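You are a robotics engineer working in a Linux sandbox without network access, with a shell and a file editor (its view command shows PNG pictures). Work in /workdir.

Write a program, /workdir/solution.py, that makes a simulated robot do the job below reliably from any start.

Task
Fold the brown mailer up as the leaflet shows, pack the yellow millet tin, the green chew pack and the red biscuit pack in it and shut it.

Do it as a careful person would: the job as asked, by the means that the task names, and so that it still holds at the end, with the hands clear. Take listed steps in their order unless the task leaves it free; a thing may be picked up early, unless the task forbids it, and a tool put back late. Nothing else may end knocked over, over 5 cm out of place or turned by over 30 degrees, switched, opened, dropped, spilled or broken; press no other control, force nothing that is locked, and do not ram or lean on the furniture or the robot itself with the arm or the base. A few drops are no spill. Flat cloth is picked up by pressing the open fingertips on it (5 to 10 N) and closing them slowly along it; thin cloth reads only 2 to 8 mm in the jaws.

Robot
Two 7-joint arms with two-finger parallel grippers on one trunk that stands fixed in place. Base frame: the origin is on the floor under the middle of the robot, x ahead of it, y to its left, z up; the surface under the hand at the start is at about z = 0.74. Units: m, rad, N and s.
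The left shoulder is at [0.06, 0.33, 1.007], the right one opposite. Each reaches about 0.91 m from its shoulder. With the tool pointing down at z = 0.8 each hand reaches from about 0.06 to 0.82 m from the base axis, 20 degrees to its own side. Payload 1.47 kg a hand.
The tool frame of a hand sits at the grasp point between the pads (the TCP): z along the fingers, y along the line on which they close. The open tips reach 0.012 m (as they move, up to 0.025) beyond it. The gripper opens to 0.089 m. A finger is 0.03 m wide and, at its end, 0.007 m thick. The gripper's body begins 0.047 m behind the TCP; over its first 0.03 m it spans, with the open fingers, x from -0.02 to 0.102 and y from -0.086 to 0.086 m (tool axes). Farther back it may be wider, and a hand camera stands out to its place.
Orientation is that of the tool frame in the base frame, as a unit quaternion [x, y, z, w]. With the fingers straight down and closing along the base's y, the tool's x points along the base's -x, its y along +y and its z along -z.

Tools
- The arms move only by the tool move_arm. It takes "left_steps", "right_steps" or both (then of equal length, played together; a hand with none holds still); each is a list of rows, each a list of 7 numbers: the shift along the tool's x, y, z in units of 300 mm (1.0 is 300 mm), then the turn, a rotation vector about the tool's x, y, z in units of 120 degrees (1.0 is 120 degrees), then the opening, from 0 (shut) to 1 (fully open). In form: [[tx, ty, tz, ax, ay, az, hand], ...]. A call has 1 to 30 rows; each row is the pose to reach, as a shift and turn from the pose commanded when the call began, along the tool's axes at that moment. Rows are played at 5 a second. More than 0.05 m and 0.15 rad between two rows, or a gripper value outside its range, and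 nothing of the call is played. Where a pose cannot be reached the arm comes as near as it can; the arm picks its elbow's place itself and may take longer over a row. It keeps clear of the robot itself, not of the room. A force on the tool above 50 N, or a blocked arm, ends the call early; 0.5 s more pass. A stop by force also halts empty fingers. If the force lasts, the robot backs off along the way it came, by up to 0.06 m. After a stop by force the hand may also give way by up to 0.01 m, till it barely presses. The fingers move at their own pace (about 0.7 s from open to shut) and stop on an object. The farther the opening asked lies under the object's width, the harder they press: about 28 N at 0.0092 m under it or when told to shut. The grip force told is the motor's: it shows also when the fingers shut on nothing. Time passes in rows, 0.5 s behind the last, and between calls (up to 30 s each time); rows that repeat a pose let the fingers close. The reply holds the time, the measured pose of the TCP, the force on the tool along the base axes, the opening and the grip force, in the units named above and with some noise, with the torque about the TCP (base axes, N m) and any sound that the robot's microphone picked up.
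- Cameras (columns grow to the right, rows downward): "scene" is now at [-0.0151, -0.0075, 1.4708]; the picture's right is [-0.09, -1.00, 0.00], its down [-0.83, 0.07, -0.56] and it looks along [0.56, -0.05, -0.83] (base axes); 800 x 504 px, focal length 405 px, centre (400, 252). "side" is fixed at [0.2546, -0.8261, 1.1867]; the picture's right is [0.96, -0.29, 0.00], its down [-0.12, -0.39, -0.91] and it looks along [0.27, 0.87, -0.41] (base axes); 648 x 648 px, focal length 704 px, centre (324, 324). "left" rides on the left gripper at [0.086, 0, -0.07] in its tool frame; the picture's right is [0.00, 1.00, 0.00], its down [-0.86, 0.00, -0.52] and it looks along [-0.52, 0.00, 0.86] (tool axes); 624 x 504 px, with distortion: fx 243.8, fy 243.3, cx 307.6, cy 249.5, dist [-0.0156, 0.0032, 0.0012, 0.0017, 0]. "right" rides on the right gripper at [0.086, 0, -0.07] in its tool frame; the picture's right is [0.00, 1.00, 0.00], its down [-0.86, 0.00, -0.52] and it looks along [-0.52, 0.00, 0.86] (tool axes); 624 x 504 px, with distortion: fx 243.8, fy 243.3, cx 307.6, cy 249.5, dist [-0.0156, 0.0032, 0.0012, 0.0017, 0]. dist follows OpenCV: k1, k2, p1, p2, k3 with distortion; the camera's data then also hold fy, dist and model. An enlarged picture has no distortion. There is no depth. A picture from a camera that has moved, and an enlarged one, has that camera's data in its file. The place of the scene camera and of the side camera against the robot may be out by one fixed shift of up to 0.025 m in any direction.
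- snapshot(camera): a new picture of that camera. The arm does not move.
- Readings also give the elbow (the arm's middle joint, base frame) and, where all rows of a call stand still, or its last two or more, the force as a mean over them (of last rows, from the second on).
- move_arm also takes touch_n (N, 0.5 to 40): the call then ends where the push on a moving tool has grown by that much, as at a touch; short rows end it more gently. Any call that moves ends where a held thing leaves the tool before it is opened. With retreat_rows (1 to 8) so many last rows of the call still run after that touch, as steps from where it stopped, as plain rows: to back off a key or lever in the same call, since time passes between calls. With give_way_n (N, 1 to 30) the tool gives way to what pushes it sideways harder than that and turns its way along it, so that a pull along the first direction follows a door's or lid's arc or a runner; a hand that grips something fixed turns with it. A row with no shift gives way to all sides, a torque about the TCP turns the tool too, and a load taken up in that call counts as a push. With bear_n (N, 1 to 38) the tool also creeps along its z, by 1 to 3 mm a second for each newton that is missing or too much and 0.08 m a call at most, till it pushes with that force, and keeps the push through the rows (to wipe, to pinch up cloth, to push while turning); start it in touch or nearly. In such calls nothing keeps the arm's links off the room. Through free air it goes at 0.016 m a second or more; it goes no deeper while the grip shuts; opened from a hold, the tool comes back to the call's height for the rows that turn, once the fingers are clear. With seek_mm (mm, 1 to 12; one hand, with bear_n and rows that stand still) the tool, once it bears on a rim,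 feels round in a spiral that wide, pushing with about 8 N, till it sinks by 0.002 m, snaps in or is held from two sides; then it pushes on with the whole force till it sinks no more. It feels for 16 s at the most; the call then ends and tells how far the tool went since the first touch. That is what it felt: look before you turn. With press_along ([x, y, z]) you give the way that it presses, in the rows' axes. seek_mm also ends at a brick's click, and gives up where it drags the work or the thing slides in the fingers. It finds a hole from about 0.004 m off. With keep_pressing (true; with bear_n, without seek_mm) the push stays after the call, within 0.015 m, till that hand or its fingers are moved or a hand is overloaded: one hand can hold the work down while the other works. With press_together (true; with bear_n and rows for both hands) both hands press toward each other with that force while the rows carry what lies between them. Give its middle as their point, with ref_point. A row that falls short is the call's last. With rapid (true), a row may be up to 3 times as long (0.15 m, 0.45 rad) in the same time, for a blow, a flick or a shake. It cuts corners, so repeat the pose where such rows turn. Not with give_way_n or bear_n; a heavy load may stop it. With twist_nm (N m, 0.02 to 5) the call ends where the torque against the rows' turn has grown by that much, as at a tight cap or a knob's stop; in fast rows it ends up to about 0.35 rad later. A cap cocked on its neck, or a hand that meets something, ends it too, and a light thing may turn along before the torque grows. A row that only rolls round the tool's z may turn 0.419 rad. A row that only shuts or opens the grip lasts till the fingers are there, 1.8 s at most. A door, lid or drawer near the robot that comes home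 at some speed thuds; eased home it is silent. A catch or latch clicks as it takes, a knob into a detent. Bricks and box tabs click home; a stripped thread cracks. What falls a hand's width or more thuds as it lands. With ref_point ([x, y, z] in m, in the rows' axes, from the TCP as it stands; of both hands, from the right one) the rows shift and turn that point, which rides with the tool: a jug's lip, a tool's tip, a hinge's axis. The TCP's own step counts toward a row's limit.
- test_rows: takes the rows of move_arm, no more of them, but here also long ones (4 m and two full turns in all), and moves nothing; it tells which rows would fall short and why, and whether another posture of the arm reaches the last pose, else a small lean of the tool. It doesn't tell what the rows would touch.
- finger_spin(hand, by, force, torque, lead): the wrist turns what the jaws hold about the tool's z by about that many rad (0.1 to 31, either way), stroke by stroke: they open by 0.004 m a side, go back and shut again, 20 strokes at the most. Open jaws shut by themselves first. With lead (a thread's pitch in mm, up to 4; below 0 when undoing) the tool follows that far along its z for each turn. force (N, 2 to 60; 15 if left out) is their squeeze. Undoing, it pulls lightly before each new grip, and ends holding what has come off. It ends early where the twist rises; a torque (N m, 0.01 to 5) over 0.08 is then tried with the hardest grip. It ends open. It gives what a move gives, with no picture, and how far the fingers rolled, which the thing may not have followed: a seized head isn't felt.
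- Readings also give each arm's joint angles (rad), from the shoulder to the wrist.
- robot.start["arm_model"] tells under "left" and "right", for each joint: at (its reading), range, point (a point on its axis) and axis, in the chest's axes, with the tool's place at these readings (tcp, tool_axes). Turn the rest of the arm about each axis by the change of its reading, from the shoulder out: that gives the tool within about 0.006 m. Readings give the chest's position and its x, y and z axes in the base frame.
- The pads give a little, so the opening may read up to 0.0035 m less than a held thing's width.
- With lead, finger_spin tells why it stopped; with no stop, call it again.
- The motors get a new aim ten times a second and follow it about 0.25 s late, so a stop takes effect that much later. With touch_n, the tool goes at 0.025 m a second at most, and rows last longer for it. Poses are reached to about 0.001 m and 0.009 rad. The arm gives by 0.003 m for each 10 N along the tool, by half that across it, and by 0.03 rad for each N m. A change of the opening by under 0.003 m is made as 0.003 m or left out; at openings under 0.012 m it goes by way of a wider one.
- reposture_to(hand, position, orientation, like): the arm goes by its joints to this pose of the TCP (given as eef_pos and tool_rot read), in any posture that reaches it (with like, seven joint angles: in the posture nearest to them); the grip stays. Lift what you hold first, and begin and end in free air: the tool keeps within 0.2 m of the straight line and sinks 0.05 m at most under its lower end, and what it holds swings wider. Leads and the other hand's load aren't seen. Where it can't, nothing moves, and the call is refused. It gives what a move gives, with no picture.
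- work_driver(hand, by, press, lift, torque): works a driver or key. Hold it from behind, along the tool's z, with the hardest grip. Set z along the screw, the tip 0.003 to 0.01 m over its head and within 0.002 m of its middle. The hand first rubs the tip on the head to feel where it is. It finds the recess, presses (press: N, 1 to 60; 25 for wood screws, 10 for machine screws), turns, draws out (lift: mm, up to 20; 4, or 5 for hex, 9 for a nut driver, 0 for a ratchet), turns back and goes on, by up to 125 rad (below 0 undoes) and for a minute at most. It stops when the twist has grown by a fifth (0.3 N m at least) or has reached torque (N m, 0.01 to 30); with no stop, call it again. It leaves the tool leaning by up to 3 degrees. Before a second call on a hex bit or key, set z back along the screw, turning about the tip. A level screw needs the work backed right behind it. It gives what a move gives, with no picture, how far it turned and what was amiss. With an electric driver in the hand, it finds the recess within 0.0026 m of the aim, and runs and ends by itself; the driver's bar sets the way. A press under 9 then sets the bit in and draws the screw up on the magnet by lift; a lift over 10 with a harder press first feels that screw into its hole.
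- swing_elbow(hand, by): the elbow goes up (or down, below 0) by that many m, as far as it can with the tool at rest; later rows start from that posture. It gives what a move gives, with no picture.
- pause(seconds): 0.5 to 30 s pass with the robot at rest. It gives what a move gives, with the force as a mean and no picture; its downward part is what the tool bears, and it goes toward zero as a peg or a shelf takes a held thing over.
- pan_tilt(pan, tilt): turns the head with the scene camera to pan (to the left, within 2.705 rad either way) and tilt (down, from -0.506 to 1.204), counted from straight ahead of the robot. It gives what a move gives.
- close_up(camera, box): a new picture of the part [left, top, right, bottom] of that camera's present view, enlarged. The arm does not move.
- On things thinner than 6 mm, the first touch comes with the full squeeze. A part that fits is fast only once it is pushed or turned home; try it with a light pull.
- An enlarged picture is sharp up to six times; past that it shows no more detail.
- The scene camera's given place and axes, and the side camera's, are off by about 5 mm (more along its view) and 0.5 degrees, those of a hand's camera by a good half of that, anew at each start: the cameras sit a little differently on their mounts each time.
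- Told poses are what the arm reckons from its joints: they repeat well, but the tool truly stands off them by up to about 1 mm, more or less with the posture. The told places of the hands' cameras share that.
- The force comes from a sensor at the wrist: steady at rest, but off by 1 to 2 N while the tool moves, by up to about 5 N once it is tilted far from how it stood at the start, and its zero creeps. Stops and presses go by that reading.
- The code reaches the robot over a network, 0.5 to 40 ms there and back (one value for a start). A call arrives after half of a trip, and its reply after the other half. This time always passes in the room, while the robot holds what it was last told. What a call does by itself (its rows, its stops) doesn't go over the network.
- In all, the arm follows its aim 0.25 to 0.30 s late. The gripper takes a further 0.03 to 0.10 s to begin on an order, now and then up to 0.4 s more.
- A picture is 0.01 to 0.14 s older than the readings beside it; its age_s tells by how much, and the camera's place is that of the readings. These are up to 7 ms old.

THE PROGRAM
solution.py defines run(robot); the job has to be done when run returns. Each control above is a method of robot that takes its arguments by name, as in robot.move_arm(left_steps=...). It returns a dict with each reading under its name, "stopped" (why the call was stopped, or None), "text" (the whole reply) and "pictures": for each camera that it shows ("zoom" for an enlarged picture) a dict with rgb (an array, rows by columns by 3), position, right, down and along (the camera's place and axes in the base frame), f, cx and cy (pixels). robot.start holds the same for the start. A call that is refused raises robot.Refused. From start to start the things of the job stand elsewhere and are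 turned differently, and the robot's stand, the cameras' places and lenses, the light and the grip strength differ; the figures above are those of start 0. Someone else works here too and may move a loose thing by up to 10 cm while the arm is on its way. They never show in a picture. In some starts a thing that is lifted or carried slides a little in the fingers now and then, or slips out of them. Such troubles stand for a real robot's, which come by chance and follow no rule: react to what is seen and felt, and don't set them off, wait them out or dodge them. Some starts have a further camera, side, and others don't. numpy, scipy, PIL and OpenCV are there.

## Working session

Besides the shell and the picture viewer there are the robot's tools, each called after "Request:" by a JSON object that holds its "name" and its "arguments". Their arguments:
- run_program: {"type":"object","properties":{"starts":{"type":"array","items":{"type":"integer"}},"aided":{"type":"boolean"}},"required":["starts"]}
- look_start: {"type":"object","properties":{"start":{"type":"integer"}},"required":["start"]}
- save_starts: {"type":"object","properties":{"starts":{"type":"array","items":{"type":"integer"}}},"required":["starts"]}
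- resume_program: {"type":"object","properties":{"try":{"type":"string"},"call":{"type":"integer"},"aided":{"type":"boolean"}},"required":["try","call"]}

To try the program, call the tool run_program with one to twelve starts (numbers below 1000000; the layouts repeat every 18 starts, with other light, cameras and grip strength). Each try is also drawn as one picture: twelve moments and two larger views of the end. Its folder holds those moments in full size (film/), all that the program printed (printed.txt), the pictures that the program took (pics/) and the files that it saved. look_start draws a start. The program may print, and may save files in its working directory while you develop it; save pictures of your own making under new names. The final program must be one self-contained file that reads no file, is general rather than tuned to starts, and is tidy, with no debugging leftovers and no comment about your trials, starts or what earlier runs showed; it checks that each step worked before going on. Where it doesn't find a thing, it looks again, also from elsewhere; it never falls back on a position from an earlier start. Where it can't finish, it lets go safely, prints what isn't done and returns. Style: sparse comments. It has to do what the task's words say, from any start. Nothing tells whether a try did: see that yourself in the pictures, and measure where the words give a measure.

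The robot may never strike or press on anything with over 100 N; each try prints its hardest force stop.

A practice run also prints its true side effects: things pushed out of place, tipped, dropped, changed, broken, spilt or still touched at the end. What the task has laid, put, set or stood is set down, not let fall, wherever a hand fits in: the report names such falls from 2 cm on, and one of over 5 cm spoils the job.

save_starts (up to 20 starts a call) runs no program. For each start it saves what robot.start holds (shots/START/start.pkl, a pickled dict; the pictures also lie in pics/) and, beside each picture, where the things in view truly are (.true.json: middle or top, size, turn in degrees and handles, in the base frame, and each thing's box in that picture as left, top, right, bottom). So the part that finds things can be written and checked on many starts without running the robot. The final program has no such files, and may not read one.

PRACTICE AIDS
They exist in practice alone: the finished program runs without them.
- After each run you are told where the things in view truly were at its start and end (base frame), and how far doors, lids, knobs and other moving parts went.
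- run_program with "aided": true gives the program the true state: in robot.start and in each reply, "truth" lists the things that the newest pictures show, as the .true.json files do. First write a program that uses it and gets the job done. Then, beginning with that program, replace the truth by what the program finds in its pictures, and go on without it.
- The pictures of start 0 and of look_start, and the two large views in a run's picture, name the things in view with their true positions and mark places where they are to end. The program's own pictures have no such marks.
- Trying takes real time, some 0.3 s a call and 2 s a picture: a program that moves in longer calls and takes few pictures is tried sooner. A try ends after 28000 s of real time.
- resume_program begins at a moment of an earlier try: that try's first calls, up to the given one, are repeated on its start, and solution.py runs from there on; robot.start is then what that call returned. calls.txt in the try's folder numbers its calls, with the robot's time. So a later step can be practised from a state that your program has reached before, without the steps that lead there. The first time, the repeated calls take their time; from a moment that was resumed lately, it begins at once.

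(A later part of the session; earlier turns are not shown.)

```bash
cd /workdir && cat src/50_grips.py src/60_fold.py src/70_lid.py
```

```text
PARK = (250, 0, 230)
CLEAR = (430, -110, 290)


class Grips:
    """Ways to come to the mailer and to hold it. All are planned for the right hand and mirrored for the left."""

    def __init__(self, rig):
        self.rig, self.frame, self.angle, self.goods = rig, None, {}, {}
        self.locked = {RIGHT: False, LEFT: False}

    def end(self, side):
        return self.rig.hands[side], self.frame.of(side)

    def park(self, side, cam=None):
        hand, home = self.rig.hands[side], Frame(450, 0, side=side)
        p = hand.at(home)
        aside = pose(PARK, np.clip(p[3], -360, -120 if np.hypot(*p[4:6]) > 5 else -90), opening=p[6])
        goal = pose(PARK, aside[3] if cam is None else cam, opening=p[6])
        if np.abs(p - goal).max() > 2:
            hand.go(home, moved(p, dz=max(0, 170 - p[2])), aside, step=45)
            hand.unwind(home, goal)

    def stand_clear(self):
        """Draw both hands out of the scene camera's view of the table."""
        for side, hand in self.rig.hands.items():
            home = Frame(450, 0, side=side)
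            if np.abs(hand.at(home)[:3] - CLEAR).max() > 2:
                self.park(side, -200)
                hand.go(home, pose(CLEAR, -200, opening=hand.aim[6]), step=45)

    def reach(self, side, goal, height=170.0, frame=None):
        """Come to a pose from above, having turned the wrist well off to the hand's own side."""
        hand, f = self.rig.hands[side], frame or self.frame.of(side)
        if abs(goal[3] - hand.at(f)[3]) > 45:
            self.park(side, goal[3])
        p = hand.at(f)
        hand.go(f, moved(p, dz=max(0, height - p[2])), moved(goal, dz=max(0, height - goal[2])), goal, settle=2)
        hand.tare()

    def hold(self, side, x, y, force=18.0, lean=(25, 0), cam=-360, opening=0.0, z=2 * HALF, height=170.0):
        hand, f = self.end(side)
        spot = against((x, y, z), UP, cam, lean, opening)
        self.reach(side, moved(spot, dz=12), height)
        hand.go(f, moved(spot, dz=-0.3 * force), step=5, settle=1)
        hand.bear(f, force * UP)

    def let_go(self, side):
        hand, f = self.end(side)
        hand.go(f, moved(hand.felt(f), dz=1, opening=hand.aim[6]), moved(hand.felt(f), dz=15, opening=hand.aim[6]), step=6)

    @staticmethod
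    def on_front(angle, r=34.0, opening=0.0):
        return pose(Crease((42, -56.3, HALF), (0, -1, 0)).at(angle, r), -360, (15, angle - 90), opening)

    def grip_front(self, side):
        """Take the front wall between the fingers and stand it upright."""
        hand, f = self.end(side)
        angle = self.angle["front"]
        self.reach(side, self.on_front(angle, 85, 36))
        hand.go(f, self.on_front(angle, opening=36), step=15)
        hand.go(f, self.on_front(angle, opening=10), self.on_front(angle), settle=3)
        if not 1.5 < hand.width() < 5:
            raise Failed("missed the front wall")
        hand.go(f, self.on_front(90), step=5, settle=1)

    def pinch_end(self, side):
        """Take both ears at one end, or the finished side wall, between the fingers."""
        hand, f = self.end(side)
        self.reach(side, pose((96, 0, 90), -90, opening=44))
        hand.go(f, pose((96, 0, 30), -90, opening=44), step=15)
        hand.go(f, pose((95, 0, 30), -90, opening=16), pose((95, 0, 30), -90), settle=3)
        self.note(f"pinch w={hand.width():.1f}")  # dev
        if not 1.5 < hand.width() < 12:
            raise Failed("missed the end of the box")

    def release(self, side, opening=30.0):
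        hand, f = self.end(side)
        p = hand.felt(f)
        hand.go(f, moved(p, opening=hand.aim[6]), moved(p, opening=opening), settle=2)
        hand.go(f, moved(p, *-60 * attitude(*p[3:6])[:, 2], opening=opening), step=15)

    def drag(self, start, shift, spin):
        """Slide and turn the flat blank under one finger of each hand."""
        def stage(t, side):
            return Frame(*(start + t * shift), -90 + (t - 0.5) * spin, side)

        spot = against((105, 0, 2 * HALF), UP, -270, (15, 0))
        hands = list(self.rig.hands.values())
        for hand in hands:
            if hand.aim[2] > TABLE + 60:
                self.park(hand.side, -270)
        self.rig.move({h: [stage(0, h.side).to_base(moved(spot, dz=dz)) for dz in (40, 12)] for h in hands}, settle=2)
        for hand in hands:
            hand.tare()
        self.rig.move({h: [stage(0, h.side).to_base(moved(spot, dz=-3))] for h in hands}, step=5, settle=1)
        for hand in hands:
            hand.bear(stage(0, hand.side), 7 * UP, 3)
        aims = {h: h.at(stage(0, h.side)) for h in hands}
        self.rig.move({h: [stage(t, h.side).to_base(aims[h]) for t in np.linspace(0, 1, 7)] for h in hands}, step=8, settle=1)
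        self.note("dragged")  # dev
        self.rig.move({h: [moved(h.aim, dz=6), moved(h.aim, dz=40)] for h in hands}, step=15)


class Folds(Grips):
    def engage(self, hand, f, out, preload, on_table):
        """Creep against a cut edge until it pushes back, with the tip kept on the table if it stands there."""
        for _ in range(14):
            force = hand.force(f)
            lack = preload + 0.8 * on_table - force @ out
            if abs(lack) < 0.8:
                return
            sink = np.clip(0.4 * (force[2] - 2.5), -1.5, 1.0) - 0.2 * lack / preload if on_table else 0.0
            stride = 3.5 if lack > preload - 0.5 else 2.0
            hand.go(f, moved(hand.at(f), *(sink * UP - np.clip(0.6 * lack, -2, stride) * out)), step=2, settle=1)
        if hand.force(f) @ out < preload / 2:
            raise Failed("found no edge to lift")

    def carry(self, hand, f, crease, radius, angles, preload, lean=0.0):
        """Lead the engaged edge round its crease. False if it slipped off the finger."""
        for a0, a1 in zip(angles, angles[1:]):
            start = moved(hand.at(f), *-crease.at(a0, radius))
            way = [moved(start, *crease.at(a, radius - 0.3)) for a in np.linspace(a0, a1, 5)[1:]]
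            for p, a in zip(way, np.linspace(a0, a1, 5)[1:]):
                p[4] += np.interp(a, (50, 90), (0, lean)) - np.interp(a0, (50, 90), (0, lean))
            hand.go(f, *way, step=10, settle=1)
            force = hand.force(f)
            self.note(f"carry {a1} rad={force @ crease.along(a1):.1f} tan={force @ crease.outward(a1):.1f}")  # dev
            if np.linalg.norm(force) < 0.7:
                hand.go(f, moved(hand.at(f), *(25 * crease.away + 5 * UP)), step=8)
                return False
            lack = preload * np.interp(a1, (30, 60), (1.0, 0.4)) - force @ crease.along(a1)
            if a1 < 60 and abs(lack) > 0.8:
                hand.go(f, moved(hand.at(f), *-np.clip(0.4 * lack, -2, 1.5) * crease.along(a1)))
        return True

    def ease_off(self, hand, f, crease, radius, a0, a1):
        start = moved(hand.at(f), *-crease.at(a0, radius))
        way = [moved(start, *crease.at(a, radius)) for a in np.linspace(a0, a1, 6)[1:]]
        hand.go(f, *way, moved(way[-1], *25 * crease.along(min(a1, 30))), step=12)

    def lift_front(self, side):
        """Hook up the front wall where it overhangs the table."""
        hand, f = self.end(side)
        crease = Crease((50, -56.3, HALF), (0, -1, 0))
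        self.reach(side, pose((50, -148, 15), -270, (0, -12)))
        hand.go(f, pose((50, -146, -8), -270, (0, -12)), pose((50, -139, -8), -270, (0, -12)), step=6, settle=2)
        self.engage(hand, f, crease.away, 5.5, False)
        if not self.carry(hand, f, crease, 66, (0, 8, 16, 26, 38, 55, 92), 5.5):
            raise Failed("the front wall slipped off the finger")
        self.ease_off(hand, f, crease, 66, 92, 40)

    def lift_back(self, side):
        """Raise the lid and back wall by the edge of a wing. Friction on the cut edge lifts them just far
        enough to stay off the table; then the finger takes them from lower down."""
        hand, f = self.end(side)
        crease, radius, out = Crease((110, 56.3, HALF), (0, 1, 0)), 161.9, rz(-19) @ vec(0, 1, 0)

        def beside(gap, z):
            return pose(crease.at(0, radius + gap) + FINGER * out + (z - HALF) * UP, -379)

        self.reach(side, beside(10, 14))
        for preload in (6, 7, 8, 8, 9):
            hand.go(f, beside(4, 10), beside(4, -1), step=4, settle=2)
            self.engage(hand, f, out, preload, True)
            lifted = self.carry(hand, f, crease, radius, (0, 1, 2.5, 6, 14, 25, 38), preload)
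            if lifted:
                self.ease_off(hand, f, crease, radius, 38, 10)
            hand.go(f, beside(20, 14), beside(18, 3.5), step=8, settle=2)
            hand.tare()
            self.note("rest")  # dev
            if lifted:
                break
        hand.go(f, beside(7, 3.5), step=4, settle=1)
        self.engage(hand, f, out, 3.0, False)
        if not self.carry(hand, f, crease, radius, (9, 17, 27, 38, 50, 65, 85, 105), 4.0, 12.0):
            raise Failed("the lid slipped off the finger")
        self.ease_off(hand, f, crease, radius, 105, 45)

    def overfold(self, side, sense):
        """Push the front (sense -1) or back wall far past upright, so that it springs back to nearly upright."""
        hand, f = self.end(side)
        away = vec(0, sense, 0)

        def finger(a, x=55.0, r=56.0):
            lean = np.interp(a, (110, 122, 147), (0, 15, 5)) if sense > 0 else 0
            return pose(Crease((x, sense * 56.3, HALF), away).at(a, r, HALF) + FINGER * away, -360, (12, lean))

        far = (112, 148) if sense > 0 else (-35, 56)
        first = self.angle["back" if sense > 0 else "front"] - (8 if sense > 0 else 18)
        self.reach(side, finger(first, far[0], far[1] + 35), 260 if sense > 0 else 170)
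        hand.go(f, *(finger(a, *far) for a in np.linspace(first, 122, 18)), step=14)
        self.note("122")  # dev
        inward = [finger(124, 55, far[1] - 3), finger(126)] if sense > 0 else []
        x = 55 if sense > 0 else far[0]
        hand.go(f, *inward, finger(135, x), step=12, settle=1)
        for a in (142, 148, 153, 157):
            hand.go(f, finger(a, x), step=4, settle=1)
            self.note(f"over {a}")  # dev
            if np.linalg.norm(hand.force(f)) > 11:
                break
        outward = [finger(120, 55, far[1] - 3)] if sense > 0 else []
        hand.go(f, finger(135, x), finger(122, x), *outward, *(finger(a, *far) for a in np.linspace(118, 66, 8)),
                finger(66, far[0], far[1] + 35), step=14)
        self.note("free")  # dev

    def sweep(self, side, finger, behind, top):
        """Fold a small panel inward with the side of a finger, the hand lying out to the side."""
        hand, f = self.end(side)
        start = moved(finger(0), dy=behind)
        self.reach(side, moved(start, 60, 0, 15))
        hand.go(f, start, step=15)
        self.note("at")  # dev
        hand.go(f, *(finger(a) for a in np.linspace(0, 90, 10)), step=10)
        self.note("90")  # dev
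        hand.go(f, *(finger(a) for a in np.linspace(90, top, 10)), step=8, settle=1)
        self.note("top")  # dev
        hand.go(f, *(finger(a) for a in np.linspace(top, 72, 8)), moved(finger(72), 50, 0, 25), step=12)
        self.note("free")  # dev

    def fold_ear(self, side, sense):
        """An ear is first pushed low down and far out, since else its wall gives way in its stead."""
        def finger(a):
            wall = np.interp(a, (0, 40, 90, 168), (78, 86, 86, 70)) if sense > 0 else 90
            hinge = (95, sense * (56.3 + 31 * cos(wall)), HALF + 31 * sin(wall))
            crease = Crease(hinge, (1, 0, 0), (0, -sense * sin(wall), cos(wall)))
            return crease.push(a, 47, -270, (np.interp(a, (40, 90), (55, 60)), 0))

        self.sweep(side, finger, 25 * sense, 168)

    def erect(self, side):
        """Press on the top edges of both ears and close the fingers, which draws both long walls upright."""
        hand, f = self.end(side)
        self.reach(side, pose((98, 0, 84), -360, (0, -2), 84))
        for y, z, opening in ((0, 62, 84), (-1, 57, 76), (-2, 53, 68), (-3, 49, 62)):
            hand.go(f, pose((98, y, z), -360, (0, -2), opening), step=3, settle=1)
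            self.note(f"erect {opening} z={hand.felt(f)[2]:.1f}")  # dev

    def roll(self, side):
        """Stand the outer wall up and turn the inner wall over it with one finger while the other backs it."""
        hand, f = self.end(side)
        holder, g = self.end(-side)
        outer = Crease((98.3, 6, HALF), (1, 0, 0))
        top, inner = Crease((98.3, 6, 67.55), UP, (-1, 0, 0)), Crease((91.7, 6, 67.55), UP, (-1, 0, 0))

        def finger(crease, a, r, out, opening):
            return against(crease.at(a, r, HALF), crease.outward(a), -270, (out, -35), opening, -1)

        def backed(a):
            out, opening = np.interp(a, (90, 150), (20, 0)), 50.0
            for _ in range(4):
                p = finger(inner, a, np.interp(a, (90, 150), (46, 44)), out, opening)
                opening += 100.2 - (p[:3] + attitude(*p[3:6]) @ vec(0, opening / 2, 0))[0]
            return moved(p, dy=np.interp(a, (90, 150), (0, 14)))

        wide = backed(90)[6]

        def over(a):
            return finger(top, a, 52.6, 20, wide) if a < 90 else backed(a)

        def under(a):
            lean = np.interp(a, (30, 90), (40, 20)), np.interp(a, (15, 70), (0, -35))
            opening = np.interp(a, (35, 80), (0, wide))
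            return pose(outer.at(a, 119, HALF), -270, lean, opening, (0, -opening / 2 - FINGER, 0))

        self.reach(side, moved(under(5), 45, 0, 5))
        held = holder.at(g)
        holder.go(g, moved(held, dz=10) + vec(0, 0, 0, 0, 4.5, 0, 0), step=4, settle=1)
        hand.go(f, under(5), step=10)
        holder.go(g, moved(held, dz=-2), step=4, settle=1)
        self.note("under")  # dev
        hand.go(f, *(under(a) for a in np.linspace(5, 90, 18)), step=12, settle=1)
        self.note("outer")  # dev
        hand.go(f, *(over(a) for a in np.linspace(0, 90, 11)), step=8, settle=1)
        self.note("top")  # dev
        hand.go(f, *(over(a) for a in np.linspace(90, 150, 12)), step=6)
        self.note(f"150 w={hand.width():.1f}")  # dev

    def seat(self, side):
        """Pinch the rolled wall low down and press on it with the palm until its tabs click. The slots take
        them only within a millimetre, so the fingers work the inner wall to and fro under a light push."""
        hand, f = self.end(side)
        heard = self.rig.clicks

        def astride(opening, z=29.0):
            return pose((100.2 - max(opening, 9.8) / 2, 20, z), -270, (0, -35), opening)

        for _ in range(4):
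            way = np.linspace(hand.width() + 2, 12, 6)
            hand.go(f, *(astride(o, z) for o, z in zip(way, np.linspace(26, 29, 6))), astride(0), step=3, settle=3)
            self.note(f"pinch w={hand.width():.1f}")  # dev
            if hand.width() < 11:
                break
        else:
            raise Failed("the inner wall does not go down")
        hand.go(f, moved(astride(0), opening=14), settle=3)
        hand.tare()
        hand.go(f, moved(hand.at(f), dz=-9), step=4, settle=1)
        for force in (8, 8, 16, 5, 12, 36):
            hand.bear(f, force * UP, 4)
            self.note(f"pressed z={hand.felt(f)[2]:.1f}")  # dev
            if self.rig.clicks > heard:
                break
            for opening in (0, 14):
                hand.go(f, moved(hand.at(f), opening=opening), settle=3)
        hand.bear(f, 24 * UP, 3)
        self.locked[side] = self.rig.clicks > heard
        self.release(side)
        self.note("released")  # dev


class Lid(Folds):
    def fold_wing(self, side):
        crease = Crease((87.4, 58.5, 124), (1, 0, 0), (0, -1, 0))
        self.sweep(side, lambda a: crease.push(a, 45, -270, (75, -a / 25)), 32, 182)

    def fold_flap(self, side):
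        """Pinch the tuck flap and turn it about its crease; a mere push would fold the lid instead."""
        hand, f = self.end(side)
        crease = Crease((48, 59, 177.1), UP, (0, -1, 0))

        def pinch(a, opening=0.0):
            return vec(*crease.at(a, 32), *bearing(turn((1, 0, 0), a) @ attitude(-360, 42), -360), opening)

        self.reach(side, moved(pinch(0, 50), 45, 0, 50))
        hand.go(f, pinch(0, 50), step=15)
        hand.go(f, pinch(0, 12), pinch(0), settle=3)
        self.note(f"flap w={hand.width():.1f}")  # dev
        hand.go(f, *(pinch(a) for a in np.linspace(0, 104, 14)), settle=1)
        self.note("104")  # dev
        hand.go(f, *(pinch(a) for a in np.linspace(104, 55, 7)))
        self.release(side)
        self.note("free")  # dev

    def brace(self, side):
        """Press on a side wall from outside, where the closing lid passes by."""
        self.hold(side, 94.5, 0, 18, (55, 0), -270, z=67, height=130)

    def tuck(self, side):
        """Straddle lid and flap, squeeze the flap in until it clears the front wall, and bring the lid down."""
        hand, f = self.end(side)
        lid = Crease((10, 57.5, 67.95), UP, (0, -1, 0))

        def straddle(a, flap, r, lean, gap=0.0):
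            ridge = lid.at(a, 109.2)
            front = ridge + r * lid.along(a + flap) + HALF * lid.outward(a + flap)
            across = vec(0, cos(lean), -sin(lean))
            opening = (HALF + gap - (front - ridge) @ lid.outward(a)) / (across @ lid.outward(a))
            return pose(front + across * opening / 2, -360, (0, lean), opening)

        def run(*keys):
            way = [np.linspace(a, b, 7)[1:] for a, b in zip(keys, keys[1:])]
            hand.go(f, *(straddle(*k) for k in np.vstack(way)), step=8, settle=1)
            self.note(f"tuck {keys[-1][:2]} w={hand.width():.1f}")  # dev

        keys = [(0, 35, 44, 0, 12), (0, 80, 44, 0, 6), (2, 105, 42, 0, 0), (12, 114, 42, 0, 0), (34, 114, 40, 0, 0),
                (57, 114, 40, -23, 0), (67, 110, 38, -23, 0)]
        self.reach(side, moved(straddle(*keys[0]), dz=20), 260)
        for pair in zip(keys, keys[1:]):
            run(*pair)
        last = straddle(*keys[-1])
        back = last[:3] + attitude(*last[3:6]) @ vec(0, -last[6] / 2, 0)
        r = (back - lid.point) @ lid.along(67)
        for a in (69, 78, 86, 92):
            hand.go(f, pose(lid.at(a, r, HALF), -360, opening=58, point=(0, -29, 0)), step=5, settle=1)
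            self.note(f"down {a}")  # dev
        self.let_go(side)
        self.note("free")  # dev

    def press_lid(self, side):
        hand, f = self.end(side)
        self.reach(side, pose((0, -38, 105), -360), 0)
        hand.go(f, pose((0, -38, 68), -360), step=5, settle=2)
        self.note(f"press z={hand.felt(f)[2]:.1f}")  # dev
        self.let_go(side)
```

```bash
cd /workdir && cat src/80_goods.py src/90_job.py dev/p1.py dev/t1.py dev/harness.py
```

```text
class Packing(Lid):
    def take(self, name, fetch=False):
        """Pick up one of the goods by its long sides, or, if it lies far off, with the hand leaning back."""
        for _ in range(4):
            x, y, yaw = self.find(name)
            side = RIGHT if y < 0 else LEFT
            hand, home = self.rig.hands[side], Frame(450, 0, side=side)
            spot = home.local(vec(x, y, TABLE + 5))
            arm = spot[:2] - SHOULDER
            length, width = GOODS[name].size
            back = np.degrees(np.arctan2(-arm[1], -arm[0]))
            cam = back if GOODS[name].round else home.heading(yaw - home.yaw)
            far = np.linalg.norm(arm) > 680
            if far and abs(cos(cam - back)) < 0.7:
                cam, width = cam + 90, length
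            cam = -150 - (-150 - cam) % 180
            lean = 25 * np.sign(cos(cam - back)) * vec(cos(cam), sin(cam)) if far else (0, 0)
            grasp = pose(spot + 4 * far * UP, cam, lean, min(width + 36, SPAN))
            self.reach(side, moved(grasp, dz=65), 90, home)
            again = self.find(name, hand)
            if np.hypot(again[0] - x, again[1] - y) > 15 or abs(sin(again[2] - yaw)) > 0.2:
                continue
            grasp[:2] = home.local(vec(*again[:2], 0))[:2]
            if hand.go(home, moved(grasp, dz=22), step=20) and hand.go(home, grasp, step=5, touch_n=6):
                hand.go(home, moved(grasp, opening=width + 6), moved(grasp, opening=width - 4), settle=4)
                self.note(f"took {name} w={hand.width():.1f} grip={hand.read('finger_force')}")  # dev
                if hand.grips() and hand.width() < width + 4:
                    hand.load = name
                    hand.go(home, moved(hand.at(home), dz=26), step=10, settle=1)
                    self.check_load(hand)
                    return hand, home
            hand.go(home, moved(hand.at(home), opening=grasp[6]), moved(grasp, dz=65), step=15)
        raise Failed(f"could not take the {name}")

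    @staticmethod
    def check_load(hand):
        if not hand.grips():
            raise Failed(f"the {hand.load} slipped out of the fingers")

    def put(self, hand, f, goal, play):
        """Lower what the hand holds until it stands, and open the fingers by some play."""
        if hand.go(f, moved(goal, dz=5), step=5, touch_n=4):
            hand.go(f, moved(goal, dz=-6), step=2, touch_n=3)
        self.check_load(hand)
        self.note(f"put dz={hand.felt(f)[2] - goal[2]:.1f} w={hand.width():.1f}")  # dev
        if hand.felt(f)[2] > goal[2] + 38:
            return False
        hand.load = None
        free = moved(hand.felt(f), opening=min(hand.width() + play, SPAN))
        hand.go(f, free, settle=3)
        hand.go(f, moved(free, *-25 * attitude(*free[3:6])[:, 2]), moved(free, dz=90), step=15)
        return True

    def in_the_way(self, x, y):
        """Whether a thing there would be met by the blank or the fingers, or lies at the end of the arm's reach."""
        start, goal = self.frame.world(MIDDLE)[:2], vec(self.edge + 150, 0)
        t = np.clip((vec(x, y) - start) @ (goal - start) / max(np.sum((goal - start) ** 2), 1), 0, 1)
        swept = np.linalg.norm(vec(x, y) - start - t * (goal - start)) < 305
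        return swept or abs(y) < 325 or np.hypot(x - 60, abs(y) - 330) > 680

    def set_aside(self, name):
        x, y, _ = self.find(name)
        others = [self.goods[other][:2] for other in GOODS if other != name]
        spots = [(u, np.sign(y) * v) for u in np.arange(max(self.edge + 60, 400), min(self.edge + 400, 680), 20)
                 for v in np.arange(340, 520, 20)]
        spots = [s for s in spots if not self.in_the_way(s[0], s[1] - 12 * np.sign(y))
                 and all(np.hypot(s[0] - u, s[1] - v) > 115 for u, v in others) and self.bare(*s)]
        if not spots:
            raise Failed(f"no room for the {name}")
        spot = min(spots, key=lambda s: np.hypot(s[0] - x, s[1] - y))
        hand, home = self.take(name)
        goal = hand.at(home)
        goal[:2] = home.local(vec(*spot, 0))[:2]
        hand.go(home, goal, step=25)
        self.put(hand, home, moved(goal, dz=-26), 24)
        self.goods[name] = (*spot, self.goods[name][2])

    def pack(self, name):
        """The outer two go in with the hand tilted, as its knuckles would else stand on the side wall."""
        hand, home = self.take(name)
        opening, x = hand.aim[6], hand.side * GOODS[name].slot
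        tilt = -18 * np.sign(x) * (abs(x) > 20)
        hand.go(home, pose((275, -10, 32), np.clip(hand.at(home)[3], -300, -150), opening=opening), step=25)
        self.check_load(hand)
        f = self.frame.of(hand.side)
        goal = pose((x, 0, 2.9 + 5 * cos(tilt) + hand.width() / 2 * abs(sin(tilt))), -90, (tilt, -3), opening)
        hand.go(f, pose((250, -20, 32), -120, opening=opening), pose((190, -20, 90), -105, opening=opening),
                moved(goal, dy=-12, dz=80), step=25, settle=1)
        for _ in range(3):
            self.check_load(hand)
            self.look()
            f = self.frame.of(hand.side)
            aim = moved(goal, dy=-self.held_off(hand, f))
            hand.go(f, moved(aim, dz=76), step=15, settle=1)
            if self.put(hand, f, aim, 8):
                return self.park(hand.side, -120)
            hand.go(f, moved(hand.at(f), dz=30), step=15)
        raise Failed(f"the {name} does not go into the box")


class Job(Packing):
    def clear_table(self):
        for name in GOODS:
            self.find(name)
        for _ in range(6):
            strays = [name for name in GOODS if self.in_the_way(*self.goods[name][:2])]
            if not strays:
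                return
            self.set_aside(max(strays, key=lambda name: abs(self.goods[name][1])))

    def line_up(self):
        """Bring the blank square to the table's edge, with its front wall overhanging."""
        for _ in range(14):
            self.look()
            spin, middle = wrap(-90 - self.frame.yaw), self.frame.world(MIDDLE)[:2]
            shift = vec(self.edge + (147 if abs(spin) < 46 else 190), 0) - middle
            self.note(f"line {shift} {spin:.1f}")  # dev
            if abs(spin) < 2.5 and abs(shift[0]) < 5 and abs(shift[1]) < 25:
                return
            if middle[0] > self.edge + 215 and abs(spin) > 30:
                spin = 0
            self.drag(middle, shift * (1.12, 1.0), np.clip(1.2 * spin, -55, 55))
        raise Failed("the blank does not follow the fingers")

    def raise_front(self):
        self.line_up()
        self.park(RIGHT, -270)
        self.hold(LEFT, 0, 8, 20, (25, 10))
        self.look()
        self.lift_front(RIGHT)
        self.park(RIGHT, -379)
        self.let_go(LEFT)

    def raise_back(self):
        self.hold(LEFT, 0, 0, 18, (20, -25), height=0)
        self.look()
        self.lift_back(RIGHT)
        self.park(RIGHT)
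        self.let_go(LEFT)

    def crease_walls(self):
        self.hold(LEFT, 185, 0, 20, opening=88)
        for sense in (1, -1):
            self.look()
            self.overfold(RIGHT, sense)
            self.park(RIGHT, -360 if sense > 0 else -270)
        self.let_go(LEFT)

    def fold_ears(self, side):
        hand, f = self.end(-side)
        self.grip_front(-side)
        hand.go(Frame(min(500, self.edge + 240), 0, side=-side), hand.at(f), step=10, settle=1)
        self.look()
        self.fold_ear(side, 1)
        self.fold_ear(side, -1)
        self.park(side, -360)
        hand, f = self.end(-side)
        hand.go(f, self.on_front(62), step=8, settle=1)
        self.release(-side)
        self.park(-side, -270 if side == RIGHT else -90)

    def roll_side(self, side):
        if side == LEFT:
            self.erect(side)
        self.pinch_end(-side)
        if side == LEFT:
            self.let_go(side)
        self.park(side, -270)
        self.look()
        self.roll(side)
        self.seat(side)
        self.park(side, -90 if side == LEFT else -270)
        self.release(-side)
        self.park(-side, -270)

    def fold_wings(self, side):
        self.grip_front(-side)
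        self.look()
        self.fold_wing(side)
        if side == LEFT:
            self.fold_flap(side)
        self.park(side, -360 if side == RIGHT else -270)
        self.release(-side)
        self.park(-side, -270 if side == RIGHT else -360)

    def shut(self):
        self.brace(LEFT)
        self.look()
        self.tuck(RIGHT)
        self.let_go(LEFT)
        self.park(LEFT)
        self.press_lid(RIGHT)
        self.park(RIGHT)

    def steps(self):
        def folded(least, *panels):
            return lambda: all(self.angle[p] > least for p in panels)

        yield "making room", self.clear_table, lambda: not any(self.in_the_way(*self.find(n)[:2]) for n in GOODS)
        yield "raising the front wall", self.raise_front, folded(25, "front")
        yield "raising the back wall", self.raise_back, folded(25, "back")
        yield "creasing the long walls", self.crease_walls, folded(58, "front", "back")
        for s in (RIGHT, LEFT):
            yield f"folding the {NAME[s]} ears", partial(self.fold_ears, s), folded(72, ("front ear", s), ("back ear", s))
        for s in (LEFT, RIGHT):
            yield f"rolling the {NAME[s]} wall", partial(self.roll_side, s), partial(self.locked.get, s)
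        for name in GOODS:
            yield f"packing the {name}", partial(self.pack, name), partial(self.packed, name)
        yield "folding the right wing", partial(self.fold_wings, RIGHT), folded(75, ("wing", RIGHT))
        yield "folding the left wing and the flap", partial(self.fold_wings, LEFT), folded(75, ("wing", LEFT))
        yield "shutting the lid", self.shut, folded(84, "lid")

    def packed(self, name):
        x, y, _ = self.frame.local(vec(*self.find(name)[:2], 0))
        return abs(x) < 70 and abs(y) < 35
def aided(robot):
    j,spy=start(robot); j.data=[]
    def find(name,hand=None):
        if hand is not None: keep(spy.snapshot(camera=hand.name)['pictures'][hand.name],'hand '+name)
        if name not in spy.seen:
            if hand is None: keep(spy.snapshot(camera='scene')['pictures']['scene'],'find '+name)
            for c in ('scene','left','right'):
                spy.snapshot(camera=c)
                if name in spy.seen: break
        t=spy.th[name]; j.goods[name]=(1000*t['centre'][0],1000*t['centre'][1],0 if GOODS[name].round else t['yaw'])
        return j.goods[name]
    def keep(p,tag):
        j.rig.reply=spy.last
        p=dict(p); n=len(j.data); cv2.imwrite(f'v{n:03d}.jpg',p.pop('rgb')[...,::-1],[cv2.IMWRITE_JPEG_QUALITY,96])
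        f=spy.frame(); j.data.append(dict(tag=tag,pic=p,frame=(*f.origin[:2],f.yaw),ang=dict(spy.ang),fresh=set(spy.fresh),th=dict(spy.th),call=spy.calls,edge=j.edge,
            reply={k:v for k,v in j.rig.reply.items() if k not in('pictures','truth','text')}))
        pickle.dump(j.data,open('views.pkl','wb'))
    def look():
        c=j.cam; v=spy.frame().world((0,50,50))/1000-np.array(c['position']); z=v@c['along']
        u=c['cx']+c['f']*(v@c['right'])/z; w=c['cy']+c['f']*(v@c['down'])/z; d=c['f']*0.27/z; H,W=c['rgb'].shape[:2]
        keep(spy.close_up(camera='scene',box=[int(max(0,u-1.2*d)),int(max(0,w-d)),int(min(W,u+1.2*d)),int(min(H,w+d))])['pictures']['zoom'],j.stage)
        j.frame=spy.frame(); j.angle={k:spy.ang.get(k,0) for k in PANELS}
    def held_off(hand,f):
        keep(spy.snapshot(camera=hand.name)['pictures'][hand.name],'held '+hand.load)
        return f.local(1000*np.array(spy.th[hand.load]['centre']))[1]-hand.felt(f)[1]
    def survey():
        j.stand_clear(); keep(spy.snapshot(camera='scene')['pictures']['scene'],'survey'); look()
        x,y=j.frame.world(MIDDLE)[:2]; side=RIGHT if y<0 else LEFT; hand=j.rig.hands[side]; f=Frame(min(x,580),y,side=side); j.park(side,-150)
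        for cam in (-150,-330):
            hand.go(f,pose(rz(cam)@vec(30,0,250),cam,opening=SPAN),step=45,settle=3); keep(spy.snapshot(camera=hand.name)['pictures'][hand.name],'calib'); j.note('calib')
        j.stand_clear()
    j.held_off,j.survey=held_off,survey
    j.stage='start'; j.find,j.look,j.keep,j.bare=find,look,keep,lambda x,y:-600<y<500
    r=spy.pan_tilt(pan=0,tilt=0.95); j.rig.reply=r; j.cam=spy.snapshot(camera='scene')['pictures']['scene']
    return j,spy
def go(j,spy,first=0,last=99):
    for name,act,done in list(j.steps())[first:last]:
        j.stage=name; t0=spy.calls
        try: act()
        except Failed as e: print('FAILED',name,e); j.note('CHECK'); j.dev.shot('fail','scene'); return
        j.look(); ok=done(); print(f'== {name} {ok} calls {t0}-{spy.calls}'); j.note('CHECK')
        if not ok: j.dev.shot('fail','scene'); return
    print('DONE',[(n[:3],j.frame.local(1000*np.array(spy.th[n]['centre'])),spy.th[n]['yaw']-j.frame.yaw) for n in GOODS])
def run(robot):
    j,spy=aided(robot)
    j.survey(); go(j,spy)

import pickle, time as _time
np.set_printoptions(precision=1, suppress=True, linewidth=220)
_TN={'front wall':'front','back wall':'back','lid':'lid','tuck flap':'flap'}
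for _s,_n in NAME.items():
    for _a,_b in (('front ear','front ear'),('back ear','back ear'),('lid wing','wing'),('outer wall','outer'),('wall top','top'),('inner wall','inner')):
        _TN[f'{_n} {_a}']=(_b,_s)
def short(k): return k if isinstance(k,str) else NAME[k[1]][0].upper()+k[0].replace(' ear','E').replace('front','f').replace('back','b')
class Spy:
    """wraps the robot: keeps the truth, logs odd replies"""
    def __init__(s,robot):
        s._r=robot; s.start=robot.start; s.Refused=robot.Refused; s.th={}; s.ang={}; s.fresh=set(); s.calls=0; s.note(robot.start); s.pics=[]; s.cams={}
    def note(s,r):
        if 'truth' in r:
            s.fresh=set(); s.seen={t['name'] for t in r['truth']}
            for t in r['truth']:
                s.th[t['name']]=t
                if 'now' in t: k=_TN[t['name'][13:]]; s.ang[k]=t['now']; s.fresh.add(k)
    def __getattr__(s,name):
        f=getattr(s._r,name)
        def call(*a,**k):
            r=f(*a,**k); s.calls+=1; s.note(r); s.last=r if 'left_eef_pos' in r else s.last
            if name in('move_arm','pause','reposture_to','swing_elbow'):
                ex=[l for l in r['text'].split('\n') if not l.startswith(('stops so','time','left_','right_','left joints','right joints','chest','head','truth'))]
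                if ex: print(f'  >>#{s.calls}',' | '.join(ex)[:260])
            for n,p in r.get('pictures',{}).items():
                if n in('scene','side'): s.cams[n]=p
            return r
        return call
    def frame(s):
        m=s.th['brown mailer']; A=[[0,0]]; B=[m['centre'][:2]]
        for n,t in s.th.items():
            k=_TN.get(n[13:])
            if k in s.fresh and (k in('front','back') or k[0]=='outer'): A.append(PANELS[k][1]); B.append(t['pivot'][:2])
        A=np.array(A,float); B=np.array(B)*1000; a=A-A.mean(0); b=B-B.mean(0)
        yaw=m['yaw']
        if len(A)>2:
            y2=np.degrees(np.arctan2((a[:,0]*b[:,1]-a[:,1]*b[:,0]).sum(),(a*b).sum())); yaw+=np.clip(wrap(y2-yaw),-0.45,0.45)
        return Frame(*(B.mean(0)-rz(yaw)[:2,:2]@A.mean(0)),yaw)
class Dev:
    def __init__(s,job): s.j=job; s.spy=job.rig.robot
    def say(s,tag='',near=True):
        j=s.j; f=j.frame; spy=s.spy; t=spy.frame(); m=spy.th['brown mailer']
        out=f"#{spy.calls} {tag} d{f.local(t.origin)[:2]}/{wrap(t.yaw-f.yaw):.1f}"+(f" tilt{m['tilt']}" if m.get('tilt') else '')
        old=getattr(s,'old',{}); ch={k:v for k,v in spy.ang.items() if abs(v-old.get(k,0))>1.0 or tag.startswith('CHECK') and abs(v)>1.5}; s.old={**old,**ch}
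        out+=' '+' '.join(f"{short(k)}={v:.0f}" for k,v in ch.items())
        for h in j.rig.hands.values():
            F=h.force(f)
            if np.abs(F).max()>0.8: out+=f" F{h.name[0]}{F}"
        if near:
            ps={h.name:h.measured() for h in j.rig.hands.values()}; qs={h.name:h.read('joint angles') for h in j.rig.hands.values()}
            hh=hand_hand(ps['left'],ps['right']); aa,low=arm_arm(qs,ps)
            if hh[0]<25: out+=f" !hh{hh[0]:.0f}{hh[1]}"
            if aa<25: out+=f" !aa{aa:.0f}"
            if low<25: out+=f" !low{low:.0f}"
            for n,p in ps.items():
                if abs(qs[n][6])>2.9: out+=f" !q7{n[0]}{qs[n][6]:.1f}"
                c={k:v for k,v in hand_card(p,t,spy.ang).items() if v<4 and k[0]!='tip'}
                if c: out+=f" !{n[0]}:"+','.join(f"{k[0]}-{short(k[1])}{v:.0f}" for k,v in c.items())
                z=min((v[:,2].min()-740,k) for k,v in cloud(p).items() if k!='tip')
                if z[0]<15: out+=f" !{n[0]}z{z[0]:.0f}{z[1]}"
        print(out)
    def q(s):
        print('   ',' '.join(h.name[0]+str(np.round(h.read('joint angles'),2).tolist()) for h in s.j.rig.hands.values()))
    def shot(s,tag='',cam='side',at=(0,30,70),half=260):
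        spy=s.spy; c=spy.cams.get(cam) or spy.start['pictures'].get(cam)
        if c is None: c=spy.snapshot(camera=cam)['pictures'][cam]
        v=s.j.frame.world(at)/1000-np.array(c['position']); z=v@c['along']
        u=c['cx']+c['f']*(v@c['right'])/z; w=c['cy']+c['f']*(v@c['down'])/z; d=c['f']*half/1000/z
        H,W=c['rgb'].shape[:2]; e=d*H/W
        r=spy.close_up(camera=cam,box=[int(max(0,u-d)),int(max(0,w-e)),int(min(W,u+d)),int(min(H,w+e))])
        im=r['pictures']['zoom']['rgb']; im=cv2.resize(im,(int(im.shape[1]*420/im.shape[0]),420),interpolation=cv2.INTER_AREA)
        im=((im/255.)**0.8*255).astype('u1'); cv2.putText(im,f'{spy.calls} {tag}',(4,16),0,0.55,(255,255,0),2); spy.pics.append(im)
        rows=[[]]
        for p in spy.pics[-12:]:
            if sum(q.shape[1] for q in rows[-1])+p.shape[1]>1760: rows.append([])
            rows[-1].append(p)
        W=max(sum(q.shape[1] for q in r) for r in rows)
        cv2.imwrite('shots.png',np.vstack([np.pad(np.hstack(r),((0,0),(0,W-sum(q.shape[1] for q in r)),(0,0))) for r in rows])[...,::-1])

EDGES={0:300,1:350,2:400,3:350,4:350,5:400,6:300,7:350,8:350,9:300,10:300,11:250,12:350,13:300,14:300,15:250,16:400,17:300}
TINS=[(600,274),(528,185),(591,289),(595,308),(658,289),(484,370),(728,50),(573,291),(472,360),(528,264),(678,356),(463,267),(645,334),(666,159),(503,408),(531,177),(634,356),(515,312)]
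def start(robot,cls=None):
    spy=Spy(robot); j=(cls or globals().get('Job') or globals().get('Lid') or Folds)(Rig(spy)); j.frame=Frame(450,0)
    if 'brown mailer' not in spy.th: spy.snapshot(camera='scene')
    j.frame=spy.frame(); j.dev=Dev(j); j.note=j.dev.say
    def look(): j.frame=spy.frame(); j.angle=dict(spy.ang)
    j.look=look; look()
    tin=spy.th.get('yellow millet tin')
    j.layout=int(np.argmin(np.hypot(*(np.array(TINS)-1000*np.array(tin['centre'][:2])).T))) if tin else -1
    j.edge=EDGES.get(j.layout,300)-2; print('layout',j.layout)
    return j,spy
```

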